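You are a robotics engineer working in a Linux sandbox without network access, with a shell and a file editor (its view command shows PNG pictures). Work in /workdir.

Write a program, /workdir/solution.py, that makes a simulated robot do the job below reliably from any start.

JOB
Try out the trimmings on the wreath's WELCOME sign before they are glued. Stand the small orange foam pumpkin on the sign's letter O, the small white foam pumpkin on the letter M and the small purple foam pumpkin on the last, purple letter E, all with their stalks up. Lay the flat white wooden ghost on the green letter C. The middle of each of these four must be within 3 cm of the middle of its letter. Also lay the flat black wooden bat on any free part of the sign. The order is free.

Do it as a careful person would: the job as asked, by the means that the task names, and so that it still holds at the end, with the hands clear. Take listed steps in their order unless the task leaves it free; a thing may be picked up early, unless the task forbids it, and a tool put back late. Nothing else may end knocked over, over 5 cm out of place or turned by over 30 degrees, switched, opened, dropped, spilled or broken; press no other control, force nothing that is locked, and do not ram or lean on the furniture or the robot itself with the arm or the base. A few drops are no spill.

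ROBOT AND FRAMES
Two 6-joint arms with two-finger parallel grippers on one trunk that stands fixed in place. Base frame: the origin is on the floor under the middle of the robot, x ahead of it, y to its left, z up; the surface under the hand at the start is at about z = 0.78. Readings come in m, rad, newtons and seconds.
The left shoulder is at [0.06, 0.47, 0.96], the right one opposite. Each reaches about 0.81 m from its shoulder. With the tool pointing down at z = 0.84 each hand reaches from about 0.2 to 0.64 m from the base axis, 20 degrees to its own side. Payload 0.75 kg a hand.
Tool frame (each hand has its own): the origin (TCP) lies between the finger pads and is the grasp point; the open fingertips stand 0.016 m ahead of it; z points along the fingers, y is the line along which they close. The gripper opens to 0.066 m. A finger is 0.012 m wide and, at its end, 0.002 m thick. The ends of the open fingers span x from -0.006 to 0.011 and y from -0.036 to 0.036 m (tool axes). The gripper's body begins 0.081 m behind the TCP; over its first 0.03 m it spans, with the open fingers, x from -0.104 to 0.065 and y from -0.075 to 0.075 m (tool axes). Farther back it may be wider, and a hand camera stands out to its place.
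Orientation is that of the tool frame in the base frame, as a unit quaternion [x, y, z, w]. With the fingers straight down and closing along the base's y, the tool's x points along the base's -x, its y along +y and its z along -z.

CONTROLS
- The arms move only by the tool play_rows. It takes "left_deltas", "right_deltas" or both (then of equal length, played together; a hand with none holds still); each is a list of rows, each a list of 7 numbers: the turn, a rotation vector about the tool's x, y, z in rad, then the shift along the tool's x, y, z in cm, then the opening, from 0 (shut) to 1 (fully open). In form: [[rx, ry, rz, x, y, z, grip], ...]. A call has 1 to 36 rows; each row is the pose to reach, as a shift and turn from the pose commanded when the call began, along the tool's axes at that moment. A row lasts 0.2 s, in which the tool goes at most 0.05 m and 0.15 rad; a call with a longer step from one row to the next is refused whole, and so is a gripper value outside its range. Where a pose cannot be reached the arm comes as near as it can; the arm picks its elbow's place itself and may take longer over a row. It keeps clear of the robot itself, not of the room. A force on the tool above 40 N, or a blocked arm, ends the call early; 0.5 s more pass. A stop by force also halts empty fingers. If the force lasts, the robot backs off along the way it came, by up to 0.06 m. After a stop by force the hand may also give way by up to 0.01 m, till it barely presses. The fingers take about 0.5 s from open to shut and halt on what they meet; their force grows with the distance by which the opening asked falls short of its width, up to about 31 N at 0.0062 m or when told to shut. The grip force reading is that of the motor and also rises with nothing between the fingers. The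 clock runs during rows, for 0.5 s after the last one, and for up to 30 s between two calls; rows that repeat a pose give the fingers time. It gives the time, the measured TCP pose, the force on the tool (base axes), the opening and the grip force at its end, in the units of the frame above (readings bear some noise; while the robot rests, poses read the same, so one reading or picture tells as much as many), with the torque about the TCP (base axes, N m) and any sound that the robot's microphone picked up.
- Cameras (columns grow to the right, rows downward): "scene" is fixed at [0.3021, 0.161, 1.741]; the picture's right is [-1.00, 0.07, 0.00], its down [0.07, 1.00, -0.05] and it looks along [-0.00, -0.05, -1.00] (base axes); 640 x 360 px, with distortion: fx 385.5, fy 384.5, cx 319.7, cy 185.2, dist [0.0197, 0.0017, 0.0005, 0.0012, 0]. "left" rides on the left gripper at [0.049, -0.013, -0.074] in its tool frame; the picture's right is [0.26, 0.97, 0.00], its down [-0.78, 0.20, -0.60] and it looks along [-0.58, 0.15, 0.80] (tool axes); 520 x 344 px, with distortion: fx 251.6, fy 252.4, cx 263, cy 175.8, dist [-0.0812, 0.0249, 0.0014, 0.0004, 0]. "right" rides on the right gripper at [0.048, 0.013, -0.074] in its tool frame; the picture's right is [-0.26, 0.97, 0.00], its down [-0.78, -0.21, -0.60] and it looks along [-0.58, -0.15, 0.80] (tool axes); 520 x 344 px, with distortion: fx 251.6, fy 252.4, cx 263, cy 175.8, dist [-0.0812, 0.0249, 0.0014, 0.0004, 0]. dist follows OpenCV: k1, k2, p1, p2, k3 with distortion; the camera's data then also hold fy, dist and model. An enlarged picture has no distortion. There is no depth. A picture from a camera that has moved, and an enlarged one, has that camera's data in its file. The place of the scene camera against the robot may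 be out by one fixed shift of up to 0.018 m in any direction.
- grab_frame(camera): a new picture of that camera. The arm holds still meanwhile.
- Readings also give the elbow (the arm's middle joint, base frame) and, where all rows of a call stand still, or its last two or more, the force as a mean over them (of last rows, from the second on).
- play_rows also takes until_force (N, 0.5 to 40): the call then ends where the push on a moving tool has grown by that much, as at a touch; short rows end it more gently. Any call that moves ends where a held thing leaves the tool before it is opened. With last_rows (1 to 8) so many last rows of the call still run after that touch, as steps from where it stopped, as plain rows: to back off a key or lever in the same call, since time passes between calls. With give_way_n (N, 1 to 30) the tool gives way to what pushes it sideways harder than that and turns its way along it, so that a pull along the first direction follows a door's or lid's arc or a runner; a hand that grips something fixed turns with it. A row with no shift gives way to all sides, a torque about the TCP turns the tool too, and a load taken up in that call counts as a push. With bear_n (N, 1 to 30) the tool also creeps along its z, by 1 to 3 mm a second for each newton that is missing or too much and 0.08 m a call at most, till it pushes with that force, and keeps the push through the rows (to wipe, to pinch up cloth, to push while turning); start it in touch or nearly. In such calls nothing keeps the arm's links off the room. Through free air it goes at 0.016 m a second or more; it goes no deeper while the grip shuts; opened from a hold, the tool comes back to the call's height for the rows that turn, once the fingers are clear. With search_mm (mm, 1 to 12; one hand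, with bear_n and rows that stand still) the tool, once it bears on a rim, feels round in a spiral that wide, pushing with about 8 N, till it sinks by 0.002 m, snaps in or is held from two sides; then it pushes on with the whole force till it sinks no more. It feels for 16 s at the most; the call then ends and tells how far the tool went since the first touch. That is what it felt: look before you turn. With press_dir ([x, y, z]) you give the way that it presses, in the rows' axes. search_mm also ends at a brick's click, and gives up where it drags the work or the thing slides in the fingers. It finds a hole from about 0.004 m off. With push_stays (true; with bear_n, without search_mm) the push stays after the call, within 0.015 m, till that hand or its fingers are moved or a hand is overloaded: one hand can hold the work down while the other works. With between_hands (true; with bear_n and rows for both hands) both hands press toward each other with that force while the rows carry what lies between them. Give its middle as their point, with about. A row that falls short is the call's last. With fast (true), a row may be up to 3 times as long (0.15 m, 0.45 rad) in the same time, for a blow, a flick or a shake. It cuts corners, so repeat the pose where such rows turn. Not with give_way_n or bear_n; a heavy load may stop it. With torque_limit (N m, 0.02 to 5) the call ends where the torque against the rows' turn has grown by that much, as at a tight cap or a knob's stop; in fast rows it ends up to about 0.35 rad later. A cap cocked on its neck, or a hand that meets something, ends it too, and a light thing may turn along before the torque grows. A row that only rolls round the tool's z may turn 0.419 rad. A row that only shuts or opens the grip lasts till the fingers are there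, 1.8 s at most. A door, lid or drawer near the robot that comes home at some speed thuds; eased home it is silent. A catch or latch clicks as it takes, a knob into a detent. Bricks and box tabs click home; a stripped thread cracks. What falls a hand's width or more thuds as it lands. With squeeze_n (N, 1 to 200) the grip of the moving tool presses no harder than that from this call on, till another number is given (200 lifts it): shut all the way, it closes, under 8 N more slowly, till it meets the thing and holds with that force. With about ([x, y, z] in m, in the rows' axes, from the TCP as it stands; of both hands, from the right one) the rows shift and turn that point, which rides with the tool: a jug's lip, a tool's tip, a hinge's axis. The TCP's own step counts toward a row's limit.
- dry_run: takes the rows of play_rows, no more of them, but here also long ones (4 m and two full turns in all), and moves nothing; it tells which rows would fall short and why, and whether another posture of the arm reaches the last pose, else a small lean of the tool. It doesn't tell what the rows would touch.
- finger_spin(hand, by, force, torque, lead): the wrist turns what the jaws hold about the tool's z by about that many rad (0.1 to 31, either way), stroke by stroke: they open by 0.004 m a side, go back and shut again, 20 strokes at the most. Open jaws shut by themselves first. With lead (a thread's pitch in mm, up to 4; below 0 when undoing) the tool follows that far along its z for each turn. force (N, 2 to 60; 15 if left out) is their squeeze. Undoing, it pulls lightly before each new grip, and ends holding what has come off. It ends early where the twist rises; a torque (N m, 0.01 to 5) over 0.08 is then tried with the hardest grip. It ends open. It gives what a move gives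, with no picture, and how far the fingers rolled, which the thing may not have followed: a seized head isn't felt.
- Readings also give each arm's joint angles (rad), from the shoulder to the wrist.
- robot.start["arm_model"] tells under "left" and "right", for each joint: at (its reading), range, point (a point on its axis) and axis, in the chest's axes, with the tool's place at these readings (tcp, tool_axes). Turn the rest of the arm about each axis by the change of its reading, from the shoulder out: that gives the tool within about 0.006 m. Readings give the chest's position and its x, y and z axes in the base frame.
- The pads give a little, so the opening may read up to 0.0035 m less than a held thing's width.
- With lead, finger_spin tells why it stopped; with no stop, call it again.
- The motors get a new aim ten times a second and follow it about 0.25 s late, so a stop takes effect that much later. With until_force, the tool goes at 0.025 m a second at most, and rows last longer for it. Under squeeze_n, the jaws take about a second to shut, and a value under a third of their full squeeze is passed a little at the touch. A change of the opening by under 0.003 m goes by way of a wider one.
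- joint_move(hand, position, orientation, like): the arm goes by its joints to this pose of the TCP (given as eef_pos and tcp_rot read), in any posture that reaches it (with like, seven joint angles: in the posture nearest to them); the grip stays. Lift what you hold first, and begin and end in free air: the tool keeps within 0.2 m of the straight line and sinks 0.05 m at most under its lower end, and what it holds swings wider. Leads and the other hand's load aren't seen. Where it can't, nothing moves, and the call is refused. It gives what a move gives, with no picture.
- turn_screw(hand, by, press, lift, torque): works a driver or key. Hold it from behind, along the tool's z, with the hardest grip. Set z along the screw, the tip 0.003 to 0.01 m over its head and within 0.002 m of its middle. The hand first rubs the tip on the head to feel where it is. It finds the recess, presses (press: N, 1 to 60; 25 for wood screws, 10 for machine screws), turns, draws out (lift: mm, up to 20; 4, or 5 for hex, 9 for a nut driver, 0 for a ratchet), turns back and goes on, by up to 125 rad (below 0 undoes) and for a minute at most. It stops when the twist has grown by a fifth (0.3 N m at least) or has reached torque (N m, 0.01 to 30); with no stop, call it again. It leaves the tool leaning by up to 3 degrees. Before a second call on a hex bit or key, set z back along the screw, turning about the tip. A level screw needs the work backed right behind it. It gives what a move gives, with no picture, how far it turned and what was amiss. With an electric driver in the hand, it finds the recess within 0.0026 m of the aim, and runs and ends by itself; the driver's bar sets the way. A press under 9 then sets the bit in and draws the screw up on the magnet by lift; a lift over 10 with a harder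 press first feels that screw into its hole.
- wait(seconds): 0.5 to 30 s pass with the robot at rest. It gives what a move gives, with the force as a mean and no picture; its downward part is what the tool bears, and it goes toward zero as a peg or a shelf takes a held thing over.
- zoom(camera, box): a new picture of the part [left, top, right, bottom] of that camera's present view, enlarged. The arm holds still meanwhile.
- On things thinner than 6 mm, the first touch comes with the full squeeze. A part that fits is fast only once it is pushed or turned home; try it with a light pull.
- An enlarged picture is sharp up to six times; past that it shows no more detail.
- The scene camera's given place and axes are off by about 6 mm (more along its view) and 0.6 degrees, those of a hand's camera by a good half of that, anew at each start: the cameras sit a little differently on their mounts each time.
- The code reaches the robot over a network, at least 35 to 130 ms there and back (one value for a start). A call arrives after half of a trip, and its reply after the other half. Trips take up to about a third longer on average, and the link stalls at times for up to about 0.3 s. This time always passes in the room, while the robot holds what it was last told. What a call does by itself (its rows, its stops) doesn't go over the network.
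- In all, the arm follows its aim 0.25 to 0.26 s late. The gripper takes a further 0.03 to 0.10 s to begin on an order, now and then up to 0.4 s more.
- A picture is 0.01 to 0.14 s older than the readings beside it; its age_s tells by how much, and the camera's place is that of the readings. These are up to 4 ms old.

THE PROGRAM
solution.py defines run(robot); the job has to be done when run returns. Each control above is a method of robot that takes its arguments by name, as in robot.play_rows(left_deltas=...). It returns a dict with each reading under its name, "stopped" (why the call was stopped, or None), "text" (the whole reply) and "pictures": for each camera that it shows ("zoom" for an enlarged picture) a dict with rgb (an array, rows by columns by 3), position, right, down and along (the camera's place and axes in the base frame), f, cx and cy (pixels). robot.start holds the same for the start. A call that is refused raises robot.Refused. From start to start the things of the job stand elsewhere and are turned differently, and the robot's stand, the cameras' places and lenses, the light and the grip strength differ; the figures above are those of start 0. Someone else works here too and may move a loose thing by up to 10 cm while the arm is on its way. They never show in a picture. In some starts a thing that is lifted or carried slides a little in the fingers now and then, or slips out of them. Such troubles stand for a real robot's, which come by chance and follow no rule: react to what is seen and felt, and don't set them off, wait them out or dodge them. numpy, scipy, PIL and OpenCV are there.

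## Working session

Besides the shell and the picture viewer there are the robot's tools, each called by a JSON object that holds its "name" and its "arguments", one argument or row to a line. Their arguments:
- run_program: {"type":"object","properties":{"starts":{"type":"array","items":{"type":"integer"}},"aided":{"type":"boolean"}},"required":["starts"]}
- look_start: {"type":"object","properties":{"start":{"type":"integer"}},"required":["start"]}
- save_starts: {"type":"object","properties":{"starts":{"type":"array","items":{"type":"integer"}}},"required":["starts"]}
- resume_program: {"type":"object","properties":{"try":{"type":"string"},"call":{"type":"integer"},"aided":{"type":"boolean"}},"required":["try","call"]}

Start 0 reads:
clock: 0.0
left_eef_pos: [0.3781, 0.179, 0.9793]
left_tcp_rot: [0.0, 1.0, 0.004, -0.004]
left_contact_force: [-0.3, -0.2, 0.8]
left_wrist_torque: [-0.01, 0.03, -0.03]
left_gripper_width: 0.066
left_finger_force: 0.1
left_joint angles: [0.742, 0.274, 0.0, 1.477, -0.002, 1.403, 0.74]
left_elbow: [0.162, 0.377, 1.2331]
right_eef_pos: [0.3911, -0.1475, 0.9782]
right_tcp_rot: [0.0, 1.0, -0.005, -0.005]
right_contact_force: [0.7, 0.1, 0.3]
right_wrist_torque: [-0.02, -0.04, 0.0]
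right_gripper_width: 0.066
right_finger_force: 0.0
right_joint angles: [0.771, 0.384, 0.0, 1.312, 0.0, 1.461, 0.771]
right_elbow: [0.1802, -0.3531, 1.216]
chest position: [0.0001, -0.0001, 0.96]
chest axes: [[1.0, -0.0002, 0.0], [0.0002, 1.0, 0.0], [0.0, 0.0, 1.0]]
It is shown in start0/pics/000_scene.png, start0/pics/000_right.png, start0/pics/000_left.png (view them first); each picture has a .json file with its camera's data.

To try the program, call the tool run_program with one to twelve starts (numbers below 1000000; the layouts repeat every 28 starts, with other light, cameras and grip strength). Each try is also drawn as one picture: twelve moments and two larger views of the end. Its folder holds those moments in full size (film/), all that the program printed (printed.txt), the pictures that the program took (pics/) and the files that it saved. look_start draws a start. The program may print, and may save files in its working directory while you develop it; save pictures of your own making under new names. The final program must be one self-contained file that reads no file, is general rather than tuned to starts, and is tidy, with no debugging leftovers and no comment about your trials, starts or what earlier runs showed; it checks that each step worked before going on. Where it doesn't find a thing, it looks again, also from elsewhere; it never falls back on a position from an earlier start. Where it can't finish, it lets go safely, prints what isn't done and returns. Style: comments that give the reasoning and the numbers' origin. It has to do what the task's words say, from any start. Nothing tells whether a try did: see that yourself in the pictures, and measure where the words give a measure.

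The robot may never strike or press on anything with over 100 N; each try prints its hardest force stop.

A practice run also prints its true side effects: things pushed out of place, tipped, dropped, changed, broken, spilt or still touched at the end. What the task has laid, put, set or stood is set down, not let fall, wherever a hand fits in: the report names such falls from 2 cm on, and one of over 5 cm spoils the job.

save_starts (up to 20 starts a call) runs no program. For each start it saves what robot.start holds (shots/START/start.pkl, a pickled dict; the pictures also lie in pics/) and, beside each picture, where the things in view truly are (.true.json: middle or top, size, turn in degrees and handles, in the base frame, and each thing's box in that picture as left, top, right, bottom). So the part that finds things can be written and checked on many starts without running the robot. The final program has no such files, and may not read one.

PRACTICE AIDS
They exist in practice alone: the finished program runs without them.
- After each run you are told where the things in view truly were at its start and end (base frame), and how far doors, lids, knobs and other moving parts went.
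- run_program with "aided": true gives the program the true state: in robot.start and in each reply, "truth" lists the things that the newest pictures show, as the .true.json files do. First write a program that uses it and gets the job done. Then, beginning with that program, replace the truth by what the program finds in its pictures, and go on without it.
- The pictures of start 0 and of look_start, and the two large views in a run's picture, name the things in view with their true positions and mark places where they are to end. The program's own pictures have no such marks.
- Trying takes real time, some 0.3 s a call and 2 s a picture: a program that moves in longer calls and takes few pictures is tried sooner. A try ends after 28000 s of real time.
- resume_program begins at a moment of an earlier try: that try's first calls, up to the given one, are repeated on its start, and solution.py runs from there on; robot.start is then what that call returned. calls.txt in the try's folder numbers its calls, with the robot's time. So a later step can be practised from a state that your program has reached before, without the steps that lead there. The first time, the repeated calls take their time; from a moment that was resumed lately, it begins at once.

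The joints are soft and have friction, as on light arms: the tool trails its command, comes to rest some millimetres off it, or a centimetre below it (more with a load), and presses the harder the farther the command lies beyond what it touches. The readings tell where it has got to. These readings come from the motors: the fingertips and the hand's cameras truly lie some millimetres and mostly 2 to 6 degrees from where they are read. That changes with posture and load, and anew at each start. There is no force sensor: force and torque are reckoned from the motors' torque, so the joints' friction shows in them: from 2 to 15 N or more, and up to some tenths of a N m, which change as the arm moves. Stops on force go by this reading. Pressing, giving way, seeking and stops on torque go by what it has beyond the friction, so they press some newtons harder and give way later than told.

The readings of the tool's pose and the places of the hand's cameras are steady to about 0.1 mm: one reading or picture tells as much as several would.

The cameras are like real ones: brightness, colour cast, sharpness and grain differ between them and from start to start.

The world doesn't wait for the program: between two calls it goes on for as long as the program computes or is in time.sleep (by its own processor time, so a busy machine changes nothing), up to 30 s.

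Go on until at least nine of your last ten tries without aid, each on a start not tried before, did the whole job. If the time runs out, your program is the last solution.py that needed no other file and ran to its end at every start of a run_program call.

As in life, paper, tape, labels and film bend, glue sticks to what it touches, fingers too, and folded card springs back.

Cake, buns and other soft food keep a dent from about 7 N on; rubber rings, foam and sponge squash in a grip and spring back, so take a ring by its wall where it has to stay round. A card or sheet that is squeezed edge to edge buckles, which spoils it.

```bash
cd /workdir; ls -laR . | head -50; cat start0/pics/*.json; nproc; python3 -c "import cv2, scipy, numpy; print(cv2.__version__, scipy.__version__, numpy.__version__)"
```

```text
.:
total 16
drwxr-xr-x  4 agent agent 4096 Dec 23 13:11 .
drwxr-xr-x 22 root  root  4096 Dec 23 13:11 ..
drwxr-xr-x  2 agent agent 4096 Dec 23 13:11 pics
drwxr-xr-x  3 agent agent 4096 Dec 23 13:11 start0

./pics:
total 8
drwxr-xr-x 2 agent agent 4096 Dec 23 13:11 .
drwxr-xr-x 4 agent agent 4096 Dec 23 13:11 ..

./start0:
total 12
drwxr-xr-x 3 agent agent 4096 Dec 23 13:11 .
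drwxr-xr-x 4 agent agent 4096 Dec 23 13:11 ..
drwxr-xr-x 2 agent agent 4096 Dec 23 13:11 pics

./start0/pics:
total 916
drwxr-xr-x 2 agent agent   4096 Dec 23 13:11 .
drwxr-xr-x 3 agent agent   4096 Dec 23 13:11 ..
-rw-r--r-- 1 agent agent    272 Jan  1  1970 000_left.json
-rw-r--r-- 1 agent agent 287351 Jan  1  1970 000_left.png
-rw-r--r-- 1 agent agent    278 Jan  1  1970 000_right.json
-rw-r--r-- 1 agent agent 244083 Jan  1  1970 000_right.png
-rw-r--r-- 1 agent agent    273 Jan  1  1970 000_scene.json
-rw-r--r-- 1 agent agent 378130 Jan  1  1970 000_scene.png
{"position": [0.3299, 0.1656, 1.0533], "right": [-0.2538, 0.9672, 0.01], "down": [0.78, 0.1985, 0.5935], "along": [0.5721, 0.1584, -0.8047], "f": 251.6, "cx": 263.0, "cy": 175.8, "fy": 252.4, "dist": [-0.0812, 0.0249, 0.0014, 0.0004, 0], "model": "radial", "age_s": 0.033}{"position": [0.3423, -0.1336, 1.0517], "right": [0.2576, 0.9661, -0.0132], "down": [0.7817, -0.2003, 0.5906], "along": [0.568, -0.1625, -0.8068], "f": 251.6, "cx": 263.0, "cy": 175.8, "fy": 252.4, "dist": [-0.0812, 0.0249, 0.0014, 0.0004, 0], "model": "radial", "age_s": 0.031}{"position": [0.3021, 0.161, 1.741], "right": [-0.9977, 0.0675, 0.0], "down": [0.0674, 0.9966, -0.0476], "along": [-0.0032, -0.0475, -0.9989], "f": 385.5, "cx": 319.7, "cy": 185.2, "fy": 384.5, "dist": [0.0197, 0.0017, 0.0005, 0.0012, 0], "model": "radial", "age_s": 0.063}2
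4.12.0 1.16.1 2.3.5
```

View /workdir/start0/pics/000_scene.png

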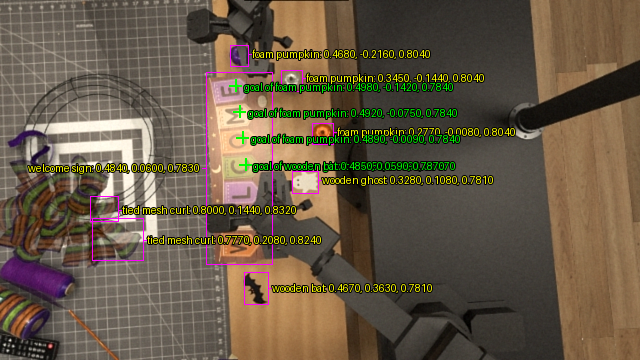

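View /workdir/start0/pics/000_right.png

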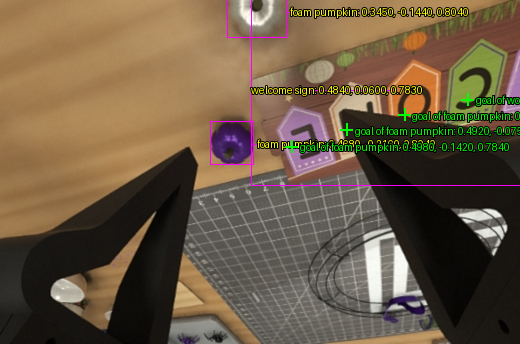

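View /workdir/start0/pics/000_left.png

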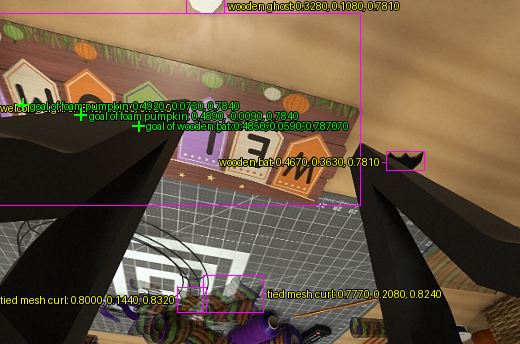

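{"name": "save_starts", "arguments": {
  "starts": [0,1,2,3,4,5,6,7,8,9,10,11,12,13,14,15,16,17,18,19]
}}

```text
shots/0: start.pkl, pics/000_scene.true.json, pics/000_right.true.json, pics/000_left.true.json
shots/1: start.pkl, pics/000_scene.true.json, pics/000_right.true.json, pics/000_left.true.json
shots/2: start.pkl, pics/000_scene.true.json, pics/000_right.true.json, pics/000_left.true.json
shots/3: start.pkl, pics/000_scene.true.json, pics/000_right.true.json, pics/000_left.true.json
shots/4: start.pkl, pics/000_scene.true.json, pics/000_right.true.json, pics/000_left.true.json
shots/5: start.pkl, pics/000_scene.true.json, pics/000_right.true.json, pics/000_left.true.json
shots/6: start.pkl, pics/000_scene.true.json, pics/000_right.true.json, pics/000_left.true.json
shots/7: start.pkl, pics/000_scene.true.json, pics/000_right.true.json, pics/000_left.true.json
shots/8: start.pkl, pics/000_scene.true.json, pics/000_right.true.json, pics/000_left.true.json
shots/9: start.pkl, pics/000_scene.true.json, pics/000_right.true.json, pics/000_left.true.json
shots/10: start.pkl, pics/000_scene.true.json, pics/000_right.true.json, pics/000_left.true.json
shots/11: start.pkl, pics/000_scene.true.json, pics/000_right.true.json, pics/000_left.true.json
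shots/12: start.pkl, pics/000_scene.true.json, pics/000_right.true.json, pics/000_left.true.json
shots/13: start.pkl, pics/000_scene.true.json, pics/000_right.true.json, pics/000_left.true.json
shots/14: start.pkl, pics/000_scene.true.json, pics/000_right.true.json, pics/000_left.true.json
shots/15: start.pkl, pics/000_scene.true.json, pics/000_right.true.json, pics/000_left.true.json
shots/16: start.pkl, pics/000_scene.true.json, pics/000_right.true.json, pics/000_left.true.json
shots/17: start.pkl, pics/000_scene.true.json, pics/000_right.true.json, pics/000_left.true.json
shots/18: start.pkl, pics/000_scene.true.json, pics/000_right.true.json, pics/000_left.true.json
shots/19: start.pkl, pics/000_scene.true.json, pics/000_right.true.json, pics/000_left.true.json
```

```bash
cd /workdir; ls -R shots | head -40; ls pics | head
```

```text
shots:
0
1
10
11
12
13
14
15
16
17
18
19
2
3
4
5
6
7
8
9

shots/0:
pics
start.pkl

shots/0/pics:
000_left.json
000_left.png
000_left.true.json
000_right.json
000_right.png
000_right.true.json
000_scene.json
000_scene.png
000_scene.true.json

shots/1:
pics
start.pkl
```

```bash
cd /workdir; cat shots/0/pics/000_scene.true.json; echo; cat shots/0/pics/000_right.true.json; echo; python3 -c "
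import pickle
d=pickle.load(open('shots/0/start.pkl','rb'))
for k,v in d.items():
    if k=='pictures':
        for c,p in v.items(): print(c,{a:(b.shape if a=='rgb' else b) for a,b in p.items()})
    else: print(k,repr(v))
"
python3 -c "
import cv2,numpy as np
for g in range(0,20,6):
    ims=[cv2.imread(f'shots/{i}/pics/000_scene.png') if i<20 else np.zeros((360,640,3),np.uint8) for i in range(g,g+6)]
    for i,im in enumerate(ims): cv2.putText(im,str(g+i),(590,30),0,1,(0,255,255),2)
    cv2.imwrite(f'm{g}.png',np.vstack([np.hstack(ims[i:i+2]) for i in (0,2,4)]))
"
```

```text
{"time_s": 0.0, "things": [{"name": "wooden ghost", "centre": [0.328, 0.108, 0.781], "size": [0.056, 0.064, 0.003], "yaw": -90.0, "tilt": 0, "foot_top_z": [0.78, 0.783], "box": [292, 171, 318, 193]}, {"name": "welcome sign", "centre": [0.484, 0.06, 0.783], "size": [0.477, 0.151, 0.003], "yaw": -90.0, "tilt": 1, "foot_top_z": [0.78, 0.785], "box": [206, 72, 272, 264]}, {"name": "wooden bat", "centre": [0.467, 0.363, 0.781], "size": [0.084, 0.037, 0.003], "yaw": -63.0, "tilt": 0, "foot_top_z": [0.78, 0.783], "box": [244, 272, 268, 304]}, {"name": "foam pumpkin", "centre": [0.345, -0.144, 0.804], "size": [0.05, 0.048, 0.049], "yaw": 114.0, "tilt": 0, "foot_top_z": [0.78, 0.829], "box": [281, 70, 302, 91]}, {"name": "sign face", "top": [0.484, -0.062, 0.784], "size": [0.18, 0.12], "yaw": -91.0}, {"name": "foam pumpkin", "centre": [0.277, -0.008, 0.804], "size": [0.05, 0.048, 0.049], "yaw": 23.0, "tilt": 0, "foot_top_z": [0.78, 0.829], "box": [312, 123, 333, 144]}, {"name": "foam pumpkin", "centre": [0.468, -0.216, 0.804], "size": [0.05, 0.048, 0.049], "yaw": -108.0, "tilt": 0, "foot_top_z": [0.78, 0.829], "box": [230, 45, 248, 66]}, {"name": "tied mesh curl", "centre": [0.777, 0.208, 0.824], "corners":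 [[0.827, 0.182, 0.833], [0.758, 0.268, 0.803], [0.72, 0.222, 0.812], [0.809, 0.164, 0.823]], "top_z": 0.836, "own_corners": [[0.758, 0.268, 0.803], [0.824, 0.181, 0.826], [0.809, 0.165, 0.824], [0.72, 0.222, 0.812]], "lies_open": 0.82, "box": [92, 218, 143, 260]}, {"name": "tied mesh curl", "centre": [0.8, 0.144, 0.832], "corners": [[0.822, 0.135, 0.83], [0.831, 0.161, 0.832], [0.769, 0.149, 0.835], [0.771, 0.114, 0.823]], "top_z": 0.837, "own_corners": [[0.797, 0.171, 0.834], [0.831, 0.161, 0.832], [0.822, 0.135, 0.828], [0.771, 0.115, 0.819]], "lies_open": 1.0, "box": [90, 196, 118, 221]}]}
{"time_s": 0.0, "things": [{"name": "wooden ghost", "centre": [0.328, 0.108, 0.781], "size": [0.056, 0.064, 0.003], "yaw": -90.0, "tilt": 0, "foot_top_z": [0.78, 0.783]}, {"name": "welcome sign", "centre": [0.484, 0.06, 0.783], "size": [0.477, 0.151, 0.003], "yaw": -90.0, "tilt": 1, "foot_top_z": [0.78, 0.785], "box": [251, -7, 530, 185]}, {"name": "wooden bat", "centre": [0.467, 0.363, 0.781], "size": [0.084, 0.037, 0.003], "yaw": -63.0, "tilt": 0, "foot_top_z": [0.78, 0.783]}, {"name": "foam pumpkin", "centre": [0.345, -0.144, 0.804], "size": [0.05, 0.048, 0.049], "yaw": 114.0, "tilt": 0, "foot_top_z": [0.78, 0.829], "box": [227, -7, 286, 37]}, {"name": "sign face", "top": [0.484, -0.062, 0.784], "size": [0.18, 0.12], "yaw": -91.0}, {"name": "foam pumpkin", "centre": [0.277, -0.008, 0.804], "size": [0.05, 0.048, 0.049], "yaw": 23.0, "tilt": 0, "foot_top_z": [0.78, 0.829]}, {"name": "foam pumpkin", "centre": [0.468, -0.216, 0.804], "size": [0.05, 0.048, 0.049], "yaw": -108.0, "tilt": 0, "foot_top_z": [0.78, 0.829], "box": [210, 121, 253, 164]}, {"name": "tied mesh curl", "centre": [0.777, 0.208, 0.824], "corners": [[0.827, 0.182, 0.833], [0.758, 0.268, 0.803], [0.72, 0.222, 0.812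], [0.809, 0.164, 0.823]], "top_z": 0.836, "own_corners": [[0.758, 0.268, 0.803], [0.824, 0.181, 0.826], [0.809, 0.165, 0.824], [0.72, 0.222, 0.812]], "lies_open": 0.82}, {"name": "tied mesh curl", "centre": [0.8, 0.144, 0.832], "corners": [[0.822, 0.135, 0.83], [0.831, 0.161, 0.832], [0.769, 0.149, 0.835], [0.771, 0.114, 0.823]], "top_z": 0.837, "own_corners": [[0.797, 0.171, 0.834], [0.831, 0.161, 0.832], [0.822, 0.135, 0.828], [0.771, 0.115, 0.819]], "lies_open": 1.0}]}
stopped None
text 'clock: 0.0\nleft_eef_pos: [0.3781, 0.179, 0.9793]\nleft_tcp_rot: [0.0, 1.0, 0.004, -0.004]\nleft_contact_force: [-0.3, -0.2, 0.8]\nleft_wrist_torque: [-0.01, 0.03, -0.03]\nleft_gripper_width: 0.066\nleft_finger_force: 0.1\nleft_joint angles: [0.742, 0.274, 0.0, 1.477, -0.002, 1.403, 0.74]\nleft_elbow: [0.162, 0.377, 1.2331]\nright_eef_pos: [0.3911, -0.1475, 0.9782]\nright_tcp_rot: [0.0, 1.0, -0.005, -0.005]\nright_contact_force: [0.7, 0.1, 0.3]\nright_wrist_torque: [-0.02, -0.04, 0.0]\nright_gripper_width: 0.066\nright_finger_force: 0.0\nright_joint angles: [0.771, 0.384, 0.0, 1.312, 0.0, 1.461, 0.771]\nright_elbow: [0.1802, -0.3531, 1.216]\nchest position: [0.0001, -0.0001, 0.96]\nchest axes: [[1.0, -0.0002, 0.0], [0.0002, 1.0, 0.0], [0.0, 0.0, 1.0]]'
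clock 0.0
left_eef_pos [0.3781, 0.179, 0.9793]
left_tcp_rot [0.0, 1.0, 0.004, -0.004]
left_contact_force [-0.3, -0.2, 0.8]
left_wrist_torque [-0.01, 0.03, -0.03]
left_gripper_width 0.066
left_finger_force 0.1
left_joint angles [0.742, 0.274, 0.0, 1.477, -0.002, 1.403, 0.74]
left_elbow [0.162, 0.377, 1.2331]
right_eef_pos [0.3911, -0.1475, 0.9782]
right_tcp_rot [0.0, 1.0, -0.005, -0.005]
right_contact_force [0.7, 0.1, 0.3]
right_wrist_torque [-0.02, -0.04, 0.0]
right_gripper_width 0.066
right_finger_force 0.0
right_joint angles [0.771, 0.384, 0.0, 1.312, 0.0, 1.461, 0.771]
right_elbow [0.1802, -0.3531, 1.216]
chest position [0.0001, -0.0001, 0.96]
chest axes [[1.0, -0.0002, 0.0], [0.0002, 1.0, 0.0], [0.0, 0.0, 1.0]]
scene {'position': array([0.3021, 0.161 , 1.741 ]), 'right': array([-0.9977,  0.0675,  0.    ]), 'down': array([ 0.0674,  0.9966, -0.0476]), 'along': array([-0.0032, -0.0475, -0.9989]), 'f': 385.5, 'cx': 319.7, 'cy': 185.2, 'fy': 384.5, 'dist': array([0.0197, 0.0017, 0.0005, 0.0012, 0.    ]), 'model': 'radial', 'age_s': 0.063, 'rgb': (360, 640, 3)}
right {'position': array([ 0.3423, -0.1336,  1.0517]), 'right': array([ 0.2576,  0.9661, -0.0132]), 'down': array([ 0.7817, -0.2003,  0.5906]), 'along': array([ 0.568 , -0.1625, -0.8068]), 'f': 251.6, 'cx': 263.0, 'cy': 175.8, 'fy': 252.4, 'dist': array([-0.0812,  0.0249,  0.0014,  0.0004,  0.    ]), 'model': 'radial', 'age_s': 0.031, 'rgb': (344, 520, 3)}
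left {'position': array([0.3299, 0.1656, 1.0533]), 'right': array([-0.2538,  0.9672,  0.01  ]), 'down': array([0.78  , 0.1985, 0.5935]), 'along': array([ 0.5721,  0.1584, -0.8047]), 'f': 251.6, 'cx': 263.0, 'cy': 175.8, 'fy': 252.4, 'dist': array([-0.0812,  0.0249,  0.0014,  0.0004,  0.    ]), 'model': 'radial', 'age_s': 0.033, 'rgb': (344, 520, 3)}
arm_model {'left': {'at': [0.74176, 0.27332, 0.0, 1.4769, -0.0014, 1.40324, 0.74054], 'range': [[-3.05433, 3.05433], [-1.81514, 1.22173], [0.0, 0.0], [0.03491, 3.10669], [-3.05433, 3.05433], [-1.8326, 2.19911], [-3.05433, 3.05433]], 'point': [[0.06, 0.47, -0.048], [0.06, 0.47, 0.0], [0.06, 0.47, 0.0], [0.162, 0.3766, 0.2728], [0.3071, 0.2436, 0.2371], [0.3796, 0.1771, 0.2193], [0.3788, 0.1781, 0.1145]], 'axis': [[0.0, 0.0, -1.0], [0.6756, 0.7373, 0.0], [0.0, 0.0, 0.0], [0.6756, 0.7373, 0.0], [-0.7255, 0.6647, 0.1784], [0.6757, 0.7371, 0.0013], [0.0078, -0.009, 0.9999]], 'slides': [False, False, False, False, False, False, False], 'tcp': [0.3781, 0.1789, 0.0195], 'tool_axes': [[-1.0, 0.0005, 0.007], [0.0006, 1.0, 0.0089], [-0.007, 0.009, -0.9999]]}, 'right': {'at': [0.77213, 0.3845, 0.0, 1.31214, 0.00052, 1.46049, 0.77144], 'range': [[-3.05433, 3.05433], [-1.81514, 1.22173], [0.0, 0.0], [0.03491, 3.10669], [-3.05433, 3.05433], [-1.8326, 2.19911], [-3.05433, 3.05433]], 'point': [[0.06, -0.47, -0.048], [0.06, -0.47, 0.0], [0.06, -0.47, 0.0], [0.1802, -0.353, 0.2557], [0.3223, -0.2145, 0.2306], [0.3934, -0.1453, 0.2181], [0.3922, -0.1464, 0.1133]], 'axis': [[0.0, 0.0, 1.0], [-0.6977, 0.7164, 0.0], [0.0, 0.0, 0.0], [-0.6977, 0.7164, 0.0], [0.7107, 0.6922, -0.1256], [-0.6976, 0.7165, 0.0006], [-0.0116, -0.0105, -0.9999]], 'slides': [False, False, False, False, False, False, False], 'tcp': [0.3911, -0.1474, 0.0183], 'tool_axes': [[-0.9999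, 0.0002, 0.0108], [0.0, 0.9999, -0.0105], [-0.0108, -0.0105, -0.9999]]}}
```

View /workdir/m0.png

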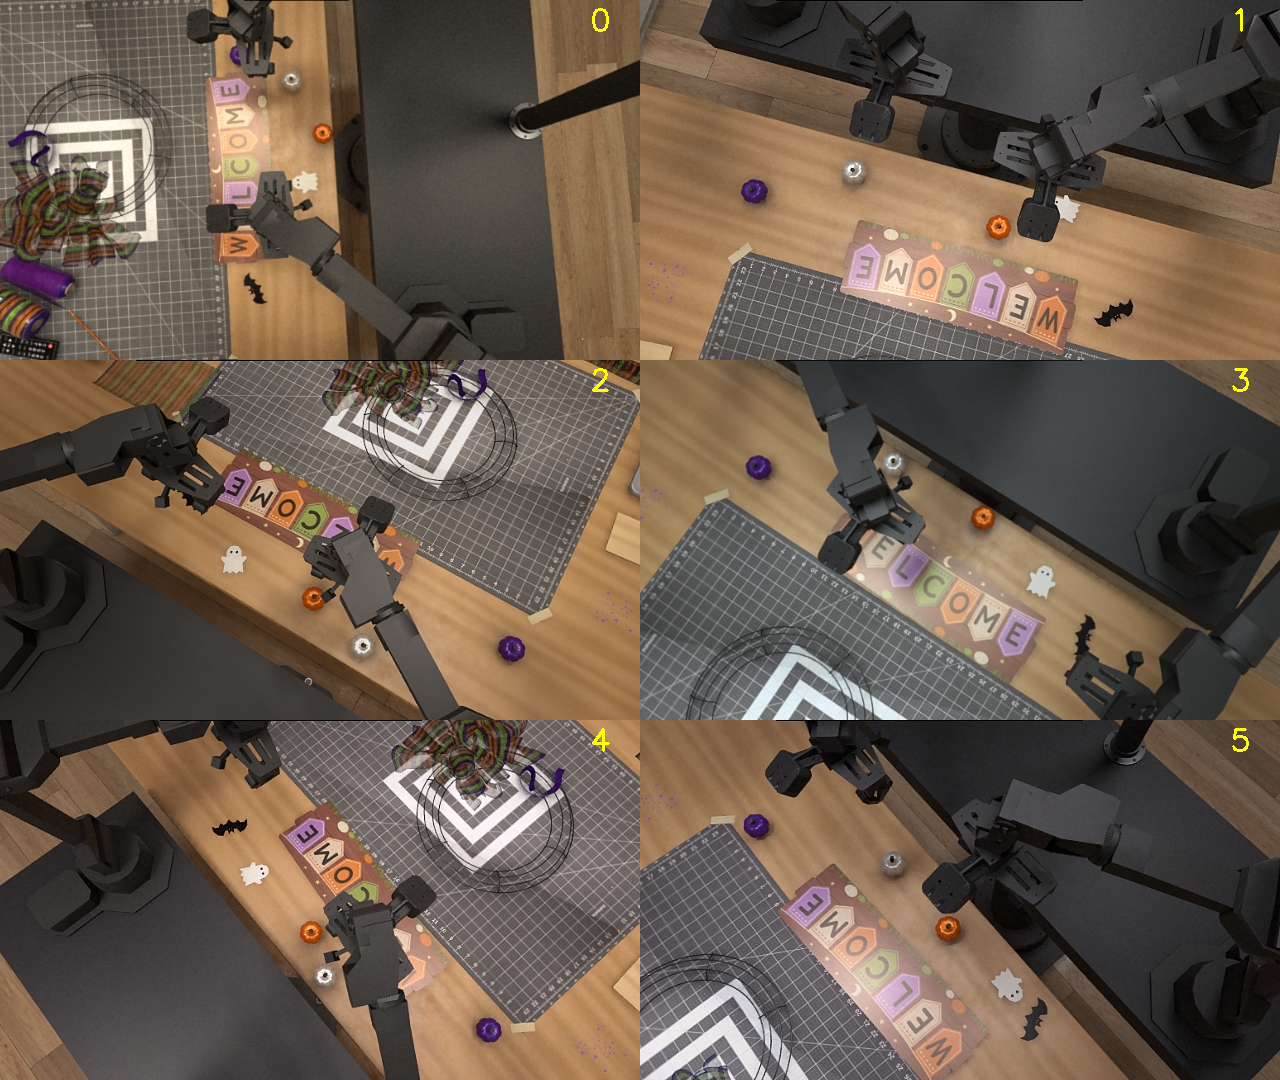

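{"name": "save_starts", "arguments": {
  "starts": [20,21,22,23,24,25,26,27]
}}

```text
shots/20: start.pkl, pics/000_scene.true.json, pics/000_right.true.json, pics/000_left.true.json
shots/21: start.pkl, pics/000_scene.true.json, pics/000_right.true.json, pics/000_left.true.json
shots/22: start.pkl, pics/000_scene.true.json, pics/000_right.true.json, pics/000_left.true.json
shots/23: start.pkl, pics/000_scene.true.json, pics/000_right.true.json, pics/000_left.true.json
shots/24: start.pkl, pics/000_scene.true.json, pics/000_right.true.json, pics/000_left.true.json
shots/25: start.pkl, pics/000_scene.true.json, pics/000_right.true.json, pics/000_left.true.json
shots/26: start.pkl, pics/000_scene.true.json, pics/000_right.true.json, pics/000_left.true.json
shots/27: start.pkl, pics/000_scene.true.json, pics/000_right.true.json, pics/000_left.true.json
```

View /workdir/m6.png

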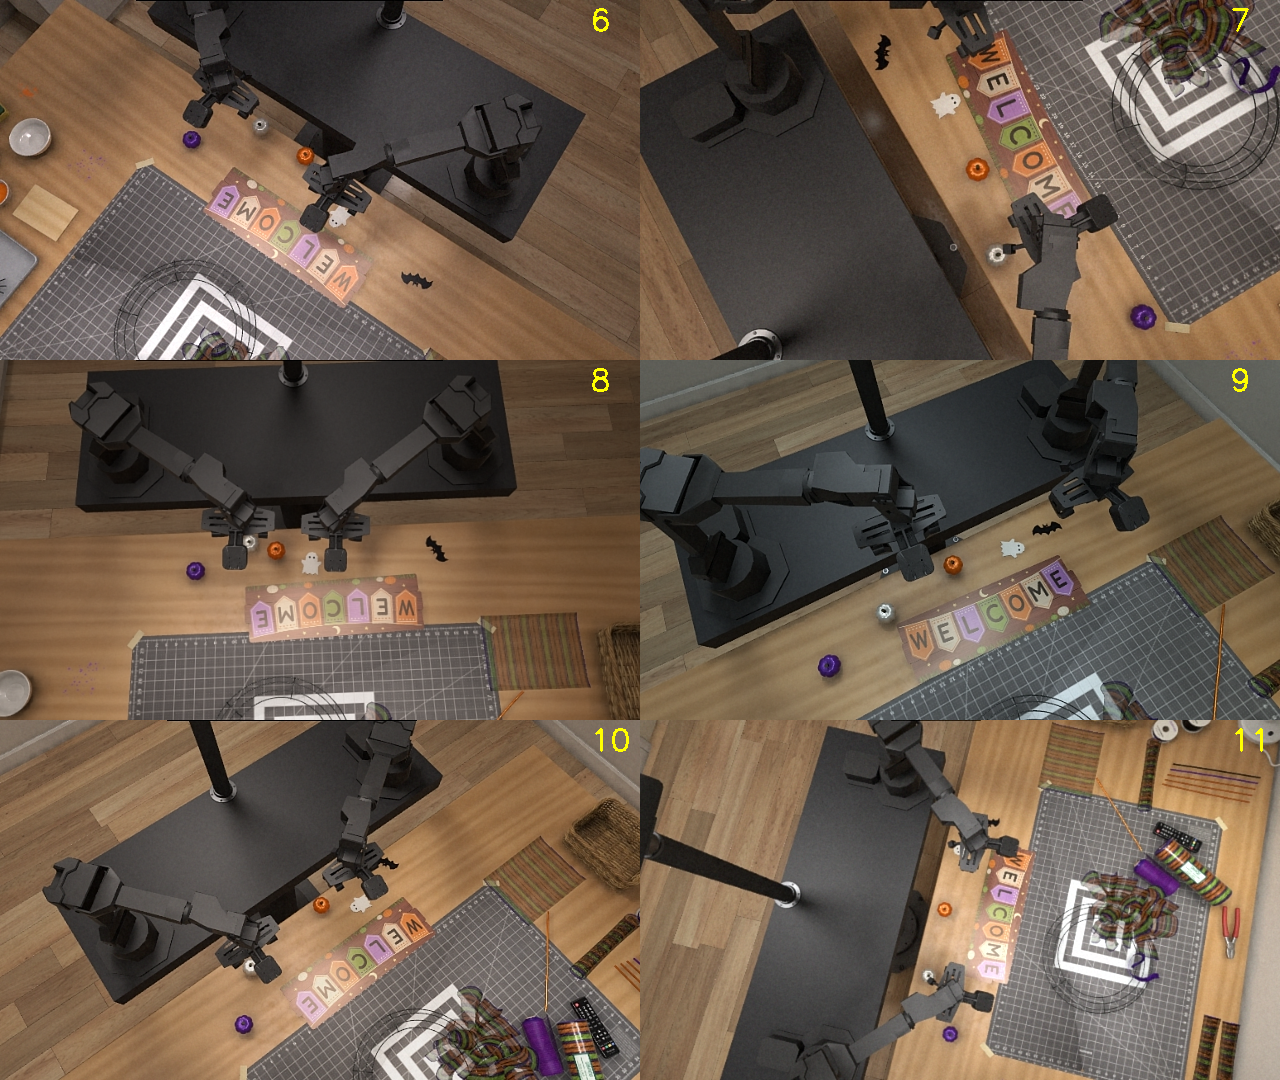

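View /workdir/m12.png

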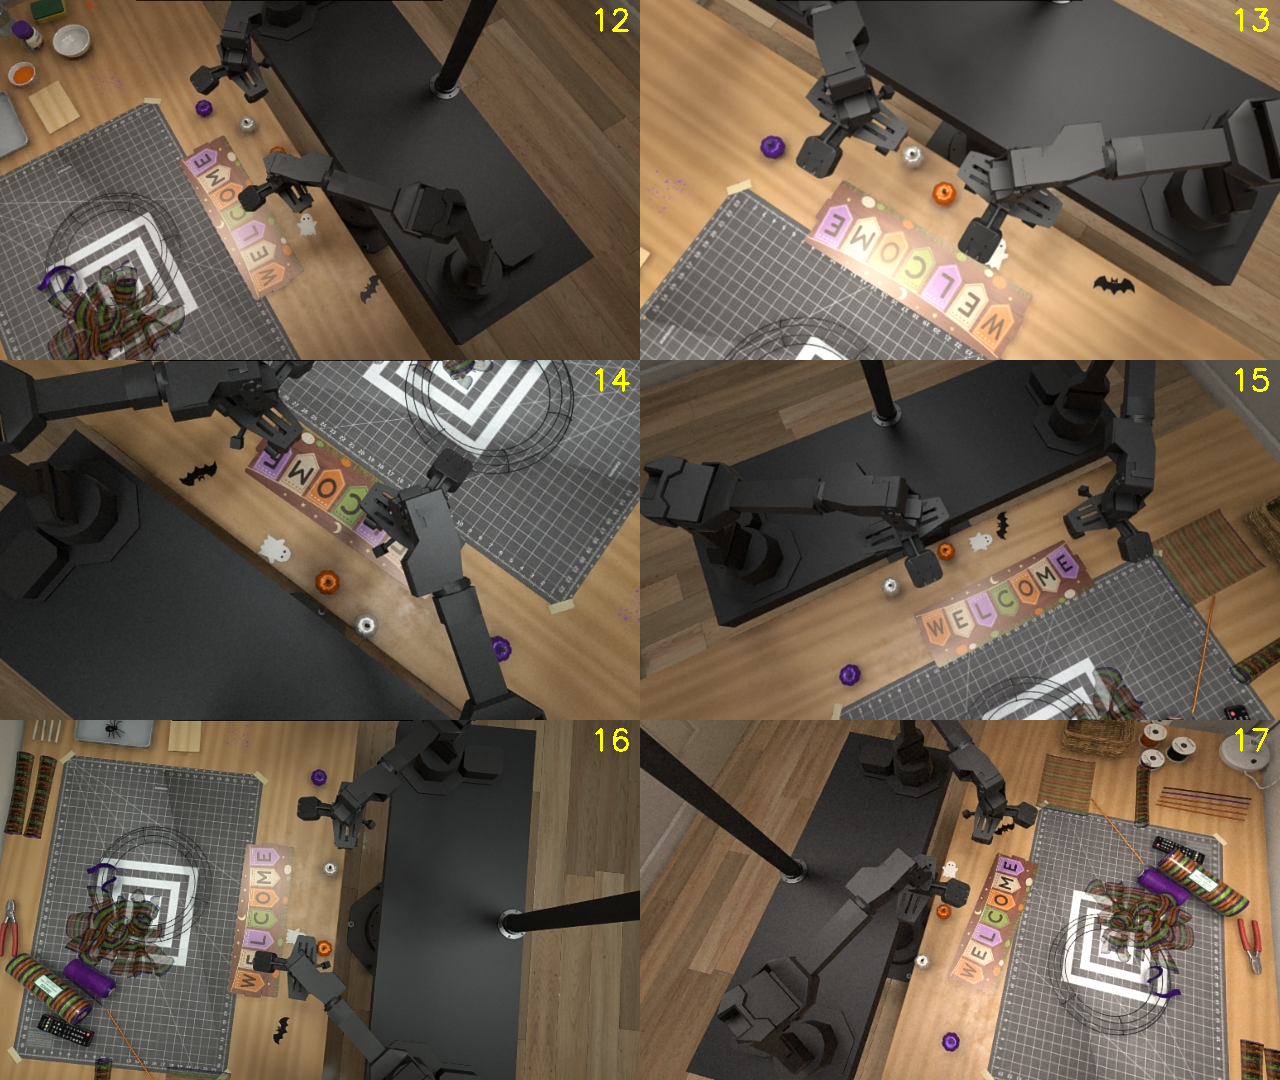

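```bash
cd /workdir; python3 -c "
import pickle,json,numpy as np
for i in range(28):
    d=pickle.load(open(f'shots/{i}/start.pkl','rb'))
    t=json.load(open(f'shots/{i}/pics/000_scene.true.json'))['things']
    s=d['pictures']['scene']
    print(i,'L',d['left_eef_pos'],d['left_tcp_rot'],'R',d['right_eef_pos'],d['right_tcp_rot'],'chest',d['chest position'],'sh',d['arm_model']['left']['point'][1],d['arm_model']['right']['point'][1])
    print('   cam',s['position'],s['along'],s['f'],s['rgb'].shape,d['pictures']['left']['f'],d['pictures']['left']['rgb'].shape, d['left_gripper_width'])
    print('   ',[(x['name'].split()[-1],x.get('centre',x.get('top')),x.get('yaw')) for x in t if 'curl' not in x['name']])
    print('   ',set((x['name'].split()[-1],tuple(x.get('size'))) for x in t if 'curl' not in x['name']))
"
```

```text
0 L [0.3781, 0.179, 0.9793] [0.0, 1.0, 0.004, -0.004] R [0.3911, -0.1475, 0.9782] [0.0, 1.0, -0.005, -0.005] chest [0.0001, -0.0001, 0.96] sh [0.06, 0.47, 0.0] [0.06, -0.47, 0.0]
   cam [0.3021 0.161  1.741 ] [-0.0032 -0.0475 -0.9989] 385.5 (360, 640, 3) 251.6 (344, 520, 3) 0.066
    [('ghost', [0.328, 0.108, 0.781], -90.0), ('sign', [0.484, 0.06, 0.783], -90.0), ('bat', [0.467, 0.363, 0.781], -63.0), ('pumpkin', [0.345, -0.144, 0.804], 114.0), ('face', [0.484, -0.062, 0.784], -91.0), ('pumpkin', [0.277, -0.008, 0.804], 23.0), ('pumpkin', [0.468, -0.216, 0.804], -108.0)]
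    {('pumpkin', (0.05, 0.048, 0.049)), ('ghost', (0.056, 0.064, 0.003)), ('bat', (0.084, 0.037, 0.003)), ('sign', (0.477, 0.151, 0.003)), ('face', (0.18, 0.12))}
1 L [0.3297, 0.1299, 1.0498] [0.0, 1.0, 0.005, -0.003] R [0.2712, -0.1034, 1.0853] [0.0, 1.0, -0.005, -0.003] chest [0.0001, 0.0001, 0.96] sh [0.06, 0.47, 0.0] [0.06, -0.47, 0.0]
   cam [0.5127 0.0609 1.8024] [-0.1682 -0.046  -0.9847] 488.5 (360, 640, 3) 251.6 (344, 520, 3) 0.066
    [('ghost', [0.324, 0.228, 0.781], 171.0), ('sign', [0.534, 0.06, 0.783], -90.0), ('bat', [0.503, 0.375, 0.781], -48.0), ('pumpkin', [0.368, -0.21, 0.804], 65.0), ('face', [0.534, -0.062, 0.784], -91.0), ('pumpkin', [0.401, 0.108, 0.804], -99.0), ('pumpkin', [0.462, -0.395, 0.804], 94.0)]
    {('pumpkin', (0.05, 0.048, 0.049)), ('ghost', (0.056, 0.064, 0.003)), ('bat', (0.084, 0.037, 0.003)), ('sign', (0.477, 0.151, 0.003)), ('face', (0.18, 0.12))}
2 L [0.3266, 0.262, 1.0557] [0.001, 1.0, 0.004, -0.004] R [0.3517, -0.0373, 0.9779] [-0.001, 1.0, -0.006, -0.004] chest [-0.0001, -0.0, 0.96] sh [0.06, 0.47, 0.0] [0.06, -0.47, 0.0]
   cam [ 0.1406 -0.0956  1.7841] [ 0.2815  0.1689 -0.9446] 488.5 (360, 640, 3) 251.6 (344, 520, 3) 0.066
    [('ghost', [0.318, 0.225, 0.781], -58.0), ('sign', [0.483, 0.127, 0.783], 91.0), ('bat', [0.387, 0.385, 0.781], -104.0), ('pumpkin', [0.296, -0.103, 0.804], -110.0), ('face', [0.482, 0.248, 0.784], 90.0), ('pumpkin', [0.33, 0.03, 0.804], -90.0), ('pumpkin', [0.444, -0.359, 0.804], 150.0)]
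    {('pumpkin', (0.05, 0.048, 0.049)), ('ghost', (0.056, 0.064, 0.003)), ('bat', (0.084, 0.037, 0.003)), ('sign', (0.477, 0.151, 0.003)), ('face', (0.18, 0.12))}
3 L [0.398, 0.3953, 1.0478] [0.0, 1.0, 0.001, -0.005] R [0.3533, -0.021, 0.9778] [0.0, 1.0, -0.005, -0.004] chest [-0.0, 0.0, 0.9599] sh [0.06, 0.47, 0.0] [0.06, -0.47, 0.0]
   cam [0.4247 0.1757 1.7696] [-0.122  -0.0801 -0.9893] 488.5 (360, 640, 3) 251.6 (344, 520, 3) 0.066
    [('ghost', [0.273, 0.273, 0.781], 99.0), ('sign', [0.403, 0.092, 0.783], 89.0), ('bat', [0.322, 0.4, 0.781], 15.0), ('pumpkin', [0.235, -0.113, 0.804], 121.0), ('face', [0.407, 0.213, 0.784], 88.0), ('pumpkin', [0.231, 0.104, 0.804], 17.0), ('pumpkin', [0.393, -0.342, 0.804], 3.0), ('piece', [0.562, 0.65, 0.782], None)]Traceback (most recent call last):
  File "<string>", line 10, in <module>
    print('   ',set((x['name'].split()[-1],tuple(x.get('size'))) for x in t if 'curl' not in x['name']))
                ~~~^^^^^^^^^^^^^^^^^^^^^^^^^^^^^^^^^^^^^^^^^^^^^^^^^^^^^^^^^^^^^^^^^^^^^^^^^^^^^^^^^^^^
  File "<string>", line 10, in <genexpr>
    print('   ',set((x['name'].split()[-1],tuple(x.get('size'))) for x in t if 'curl' not in x['name']))
                                           ~~~~~^^^^^^^^^^^^^^^
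TypeError: 'NoneType' object is not iterable
```

```bash
cd /workdir; python3 -c "
import pickle,json,numpy as np
for i in range(28):
    d=pickle.load(open(f'shots/{i}/start.pkl','rb'))
    t=json.load(open(f'shots/{i}/pics/000_scene.true.json'))['things']
    s=d['pictures']['scene']
    f=lambda v:' '.join('%.2f'%a for a in v)
    print(i,'L',f(d['left_eef_pos']),'R',f(d['right_eef_pos']),'sh',d['arm_model']['left']['point'][1][:2],d['chest position'][2],'cam',f(s['position']),s['f'],s['rgb'].shape[:2],d['pictures']['left']['f'],d['pictures']['left']['rgb'].shape[:2])
    t=sorted([x for x in t if x['name'] in ('wooden ghost','wooden bat','welcome sign','foam pumpkin')],key=lambda x:(x['name'],x['centre'][1]))
    print('   ',' | '.join('%s %s %d'%(x['name'].split()[-1][0],f(x['centre'][:2]),x['yaw']) for x in t), [x['foot_top_z'][1] for x in t if 'sign' in x['name']], set(tuple(x['size']) for x in t)=={(0.05, 0.048, 0.049),(0.056, 0.064, 0.003),(0.084, 0.037, 0.003),(0.477, 0.151, 0.003)})
"
```

```text
0 L 0.38 0.18 0.98 R 0.39 -0.15 0.98 sh [0.06, 0.47] 0.96 cam 0.30 0.16 1.74 385.5 (360, 640) 251.6 (344, 520)
    p 0.47 -0.22 -108 | p 0.34 -0.14 114 | p 0.28 -0.01 23 | s 0.48 0.06 -90 | b 0.47 0.36 -63 | g 0.33 0.11 -90 [0.785] True
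1 L 0.33 0.13 1.05 R 0.27 -0.10 1.09 sh [0.06, 0.47] 0.96 cam 0.51 0.06 1.80 488.5 (360, 640) 251.6 (344, 520)
    p 0.46 -0.40 94 | p 0.37 -0.21 65 | p 0.40 0.11 -99 | s 0.53 0.06 -90 | b 0.50 0.38 -48 | g 0.32 0.23 171 [0.785] True
2 L 0.33 0.26 1.06 R 0.35 -0.04 0.98 sh [0.06, 0.47] 0.96 cam 0.14 -0.10 1.78 488.5 (360, 640) 251.6 (344, 520)
    p 0.44 -0.36 150 | p 0.30 -0.10 -110 | p 0.33 0.03 -90 | s 0.48 0.13 91 | b 0.39 0.39 -104 | g 0.32 0.23 -58 [0.785] True
3 L 0.40 0.40 1.05 R 0.35 -0.02 0.98 sh [0.06, 0.47] 0.9599 cam 0.42 0.18 1.77 488.5 (360, 640) 251.6 (344, 520)
    p 0.39 -0.34 3 | p 0.23 -0.11 121 | p 0.23 0.10 17 | s 0.40 0.09 89 | b 0.32 0.40 15 | g 0.27 0.27 99 [0.785] True
4 L 0.35 0.35 1.08 R 0.29 -0.00 1.05 sh [0.06, 0.47] 0.9598 cam 0.19 -0.04 1.79 462.4 (360, 640) 251.6 (344, 520)
    p 0.43 -0.29 143 | p 0.24 0.01 -4 | p 0.28 0.10 179 | s 0.42 0.10 84 | b 0.30 0.42 154 | g 0.27 0.29 -111 [0.785] True
5 L 0.27 0.11 1.08 R 0.32 -0.16 1.04 sh [0.06, 0.47] 0.9601 cam 0.47 0.27 1.73 488.5 (360, 640) 251.6 (344, 520)
    p 0.49 -0.37 55 | p 0.33 -0.12 -162 | p 0.33 0.06 114 | s 0.48 0.03 -87 | b 0.31 0.30 25 | g 0.31 0.22 -2 [0.785] True
6 L 0.37 0.19 1.00 R 0.33 -0.13 1.04 sh [0.06, 0.47] 0.9599 cam 0.59 0.31 2.09 488.5 (360, 640) 251.6 (344, 520)
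    p 0.41 -0.26 164 | p 0.28 -0.13 -4 | p 0.28 0.03 17 | s 0.48 0.11 -90 | b 0.39 0.46 -73 | g 0.37 0.20 -98 [0.785] True
7 L 0.42 0.30 1.02 R 0.35 -0.08 0.98 sh [0.06, 0.47] 0.96 cam 0.23 -0.02 1.84 488.5 (360, 640) 251.6 (344, 520)
    p 0.49 -0.33 130 | p 0.29 -0.07 -18 | p 0.35 0.10 83 | s 0.47 0.13 -96 | b 0.30 0.44 -126 | g 0.36 0.27 -92 [0.785] True
8 L 0.34 0.10 0.98 R 0.33 -0.12 1.03 sh [0.06, 0.47] 0.9599 cam 0.65 0.05 2.08 488.5 (360, 640) 251.6 (344, 520)
    p 0.37 -0.28 -49 | p 0.29 -0.13 6 | p 0.32 -0.06 11 | s 0.48 0.09 -88 | b 0.33 0.38 -150 | g 0.35 0.03 82 [0.785] True
9 L 0.35 0.24 1.05 R 0.27 -0.10 1.07 sh [0.06, 0.47] 0.96 cam 0.57 -0.14 1.68 362.4 (360, 640) 251.6 (344, 520)
    p 0.35 -0.37 9 | p 0.30 -0.20 -122 | p 0.26 0.00 -91 | s 0.42 0.04 86 | b 0.28 0.28 77 | g 0.29 0.17 -24 [0.785] True
10 L 0.35 0.08 1.03 R 0.35 -0.23 1.01 sh [0.06, 0.47] 0.9601 cam 0.65 -0.26 2.08 456.4 (360, 640) 251.6 (344, 520)
    p 0.43 -0.36 73 | p 0.31 -0.25 104 | p 0.28 0.02 20 | s 0.48 0.01 -90 | b 0.29 0.28 -147 | g 0.35 0.12 173 [0.785] True
11 L 0.35 0.22 1.05 R 0.38 -0.16 0.98 sh [0.06, 0.47] 0.9599 cam 0.40 -0.06 2.12 391.5 (360, 640) 251.6 (344, 520)
    p 0.41 -0.31 7 | p 0.30 -0.15 10 | p 0.30 0.07 -3 | s 0.48 0.11 -90 | b 0.38 0.41 -153 | g 0.31 0.30 116 [0.785] True
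12 L 0.34 0.09 0.98 R 0.32 -0.16 1.07 sh [0.06, 0.47] 0.9599 cam 0.46 0.42 2.10 488.5 (360, 640) 251.6 (344, 520)
    p 0.42 -0.32 75 | p 0.34 -0.21 11 | p 0.31 -0.08 178 | s 0.48 0.01 -90 | b 0.28 0.37 -154 | g 0.34 0.14 156 [0.785] True
13 L 0.32 0.16 1.03 R 0.34 -0.10 1.04 sh [0.06, 0.47] 0.9599 cam 0.47 0.18 1.79 488.5 (360, 640) 251.6 (344, 520)
    p 0.43 -0.32 159 | p 0.29 -0.06 42 | p 0.32 0.04 -164 | s 0.48 0.07 -89 | b 0.29 0.43 117 | g 0.36 0.19 97 [0.785] True
14 L 0.34 0.24 1.02 R 0.35 -0.04 1.02 sh [0.06, 0.47] 0.96 cam 0.16 -0.00 1.77 488.5 (360, 640) 251.6 (344, 520)
    p 0.34 -0.33 -82 | p 0.22 -0.10 -80 | p 0.24 0.01 -99 | s 0.41 0.07 91 | b 0.26 0.37 154 | g 0.23 0.14 -170 [0.785] True
15 L 0.39 0.25 1.01 R 0.27 -0.10 1.09 sh [0.06, 0.47] 0.9601 cam 0.50 -0.11 1.74 354.7 (360, 640) 251.6 (344, 520)
    p 0.42 -0.37 100 | p 0.27 -0.20 45 | p 0.24 -0.02 -86 | s 0.43 0.06 90 | b 0.24 0.16 150 | g 0.26 0.08 -5 [0.785] True
16 L 0.38 0.18 1.00 R 0.31 -0.17 1.08 sh [0.06, 0.47] 0.9601 cam 0.35 0.14 2.15 448.8 (360, 640) 251.6 (344, 520)
    p 0.41 -0.40 166 | p 0.34 -0.11 -90 | p 0.34 0.13 58 | s 0.53 0.06 -90 | b 0.43 0.39 -106 | g 0.42 0.10 89 [0.785] True
17 L 0.38 0.18 1.01 R 0.28 -0.08 1.06 sh [0.06, 0.47] 0.96 cam 0.42 -0.28 1.74 304.0 (360, 640) 251.6 (344, 520)
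    p 0.42 -0.37 97 | p 0.28 -0.18 28 | p 0.30 -0.01 16 | s 0.46 0.02 82 | b 0.42 0.36 -140 | g 0.28 0.15 5 [0.785] True
18 L 0.37 0.19 1.01 R 0.34 -0.11 0.98 sh [0.06, 0.47] 0.96 cam 0.35 0.03 1.79 287.1 (360, 640) 251.6 (344, 520)
    p 0.40 -0.28 -160 | p 0.29 -0.15 18 | p 0.28 0.12 -3 | s 0.48 0.06 -87 | b 0.40 0.48 -12 | g 0.32 0.20 92 [0.785] True
19 L 0.26 0.12 1.08 R 0.39 -0.16 0.98 sh [0.06, 0.47] 0.96 cam 0.60 -0.19 2.08 459.7 (360, 640) 251.6 (344, 520)
    p 0.48 -0.28 9 | p 0.40 -0.23 165 | p 0.28 0.07 -162 | s 0.47 0.08 -96 | b 0.44 0.37 -109 | g 0.29 0.17 -172 [0.785] True
20 L 0.33 0.12 1.00 R 0.34 -0.11 1.01 sh [0.06, 0.47] 0.9599 cam 0.53 0.17 2.11 488.5 (360, 640) 251.6 (344, 520)
    p 0.43 -0.23 -59 | p 0.34 -0.16 -176 | p 0.35 0.06 -87 | s 0.48 0.06 -90 | b 0.27 0.42 -92 | g 0.37 0.15 -112 [0.785] True
21 L 0.33 0.12 1.04 R 0.33 -0.14 1.06 sh [0.06, 0.47] 0.9598 cam -0.06 -0.02 1.72 488.5 (360, 640) 251.6 (344, 520)
    p 0.41 -0.31 -59 | p 0.25 -0.10 175 | p 0.26 0.09 -73 | s 0.45 0.05 -78 | b 0.37 0.40 16 | g 0.23 0.21 -84 [0.786] True
22 L 0.43 0.38 1.07 R 0.35 -0.07 1.00 sh [0.06, 0.47] 0.96 cam 0.03 0.15 1.71 454.8 (360, 640) 251.6 (344, 520)
    p 0.36 -0.20 -9 | p 0.23 -0.05 -127 | p 0.26 0.10 97 | s 0.42 0.22 -93 | b 0.25 0.41 -68 | g 0.23 0.21 -83 [0.785] True
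23 L 0.39 0.30 1.06 R 0.29 -0.03 1.06 sh [0.06, 0.47] 0.9601 cam 0.50 -0.09 2.15 406.6 (360, 640) 251.6 (344, 520)
    p 0.49 -0.34 -118 | p 0.35 -0.10 3 | p 0.30 0.06 121 | s 0.47 0.06 94 | b 0.30 0.37 168 | g 0.28 0.17 92 [0.785] True
24 L 0.32 0.27 1.07 R 0.29 0.00 1.04 sh [0.06, 0.47] 0.9601 cam 0.47 0.22 1.76 482.3 (360, 640) 251.6 (344, 520)
    p 0.36 -0.17 -81 | p 0.29 -0.03 6 | p 0.33 0.03 81 | s 0.48 0.08 90 | b 0.41 0.47 9 | g 0.30 0.27 85 [0.785] True
25 L 0.37 0.20 1.03 R 0.33 -0.13 1.04 sh [0.06, 0.47] 0.96 cam -0.11 -0.01 2.02 488.5 (360, 640) 251.6 (344, 520)
    p 0.38 -0.21 179 | p 0.30 -0.11 -55 | p 0.31 0.00 78 | s 0.50 0.13 -77 | b 0.35 0.45 9 | g 0.30 0.20 -85 [0.786] True
26 L 0.44 0.35 1.03 R 0.29 -0.04 1.07 sh [0.06, 0.47] 0.9602 cam 0.34 0.29 1.74 368.1 (360, 640) 251.6 (344, 520)
    p 0.50 -0.17 -144 | p 0.40 -0.08 -171 | p 0.33 0.15 -6 | s 0.52 0.25 -96 | b 0.39 0.47 19 | g 0.39 0.28 -79 [0.785] True
27 L 0.35 0.23 1.05 R 0.35 -0.04 0.98 sh [0.06, 0.47] 0.96 cam 0.18 -0.05 2.18 488.5 (360, 640) 251.6 (344, 520)
    p 0.48 -0.32 131 | p 0.28 -0.15 103 | p 0.32 0.05 88 | s 0.45 0.07 78 | b 0.39 0.49 100 | g 0.33 0.20 108 [0.785] True
```

{"name": "look_start", "arguments": {
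  "start": 3
}}

```text
clock: 0.0
left_eef_pos: [0.398, 0.3953, 1.0478]
left_tcp_rot: [0.0, 1.0, 0.001, -0.005]
left_contact_force: [0.2, 0.9, -0.1]
left_wrist_torque: [0.04, 0.06, -0.01]
left_gripper_width: 0.066
left_finger_force: 0.2
left_joint angles: [0.216, -0.037, 0.0, 1.656, 0.002, 1.532, 0.215]
left_elbow: [0.1069, 0.4599, 1.2621]
right_eef_pos: [0.3533, -0.021, 0.9778]
right_tcp_rot: [0.0, 1.0, -0.005, -0.004]
right_contact_force: [1.3, 0.5, -0.3]
right_wrist_torque: [-0.06, -0.02, -0.01]
right_gripper_width: 0.066
right_finger_force: 0.1
right_joint angles: [0.991, 0.709, 0.0, 0.768, 0.0, 1.679, 0.991]
right_elbow: [0.191, -0.2689, 1.149]
chest position: [-0.0, 0.0, 0.9599]
chest axes: [[1.0, -0.0002, 0.0], [0.0002, 1.0, 0.0], [0.0, 0.0, 1.0]]
pictures: runs/003_start3/pics/000_scene.png, runs/003_start3/pics/000_right.png, runs/003_start3/pics/000_left.png
```

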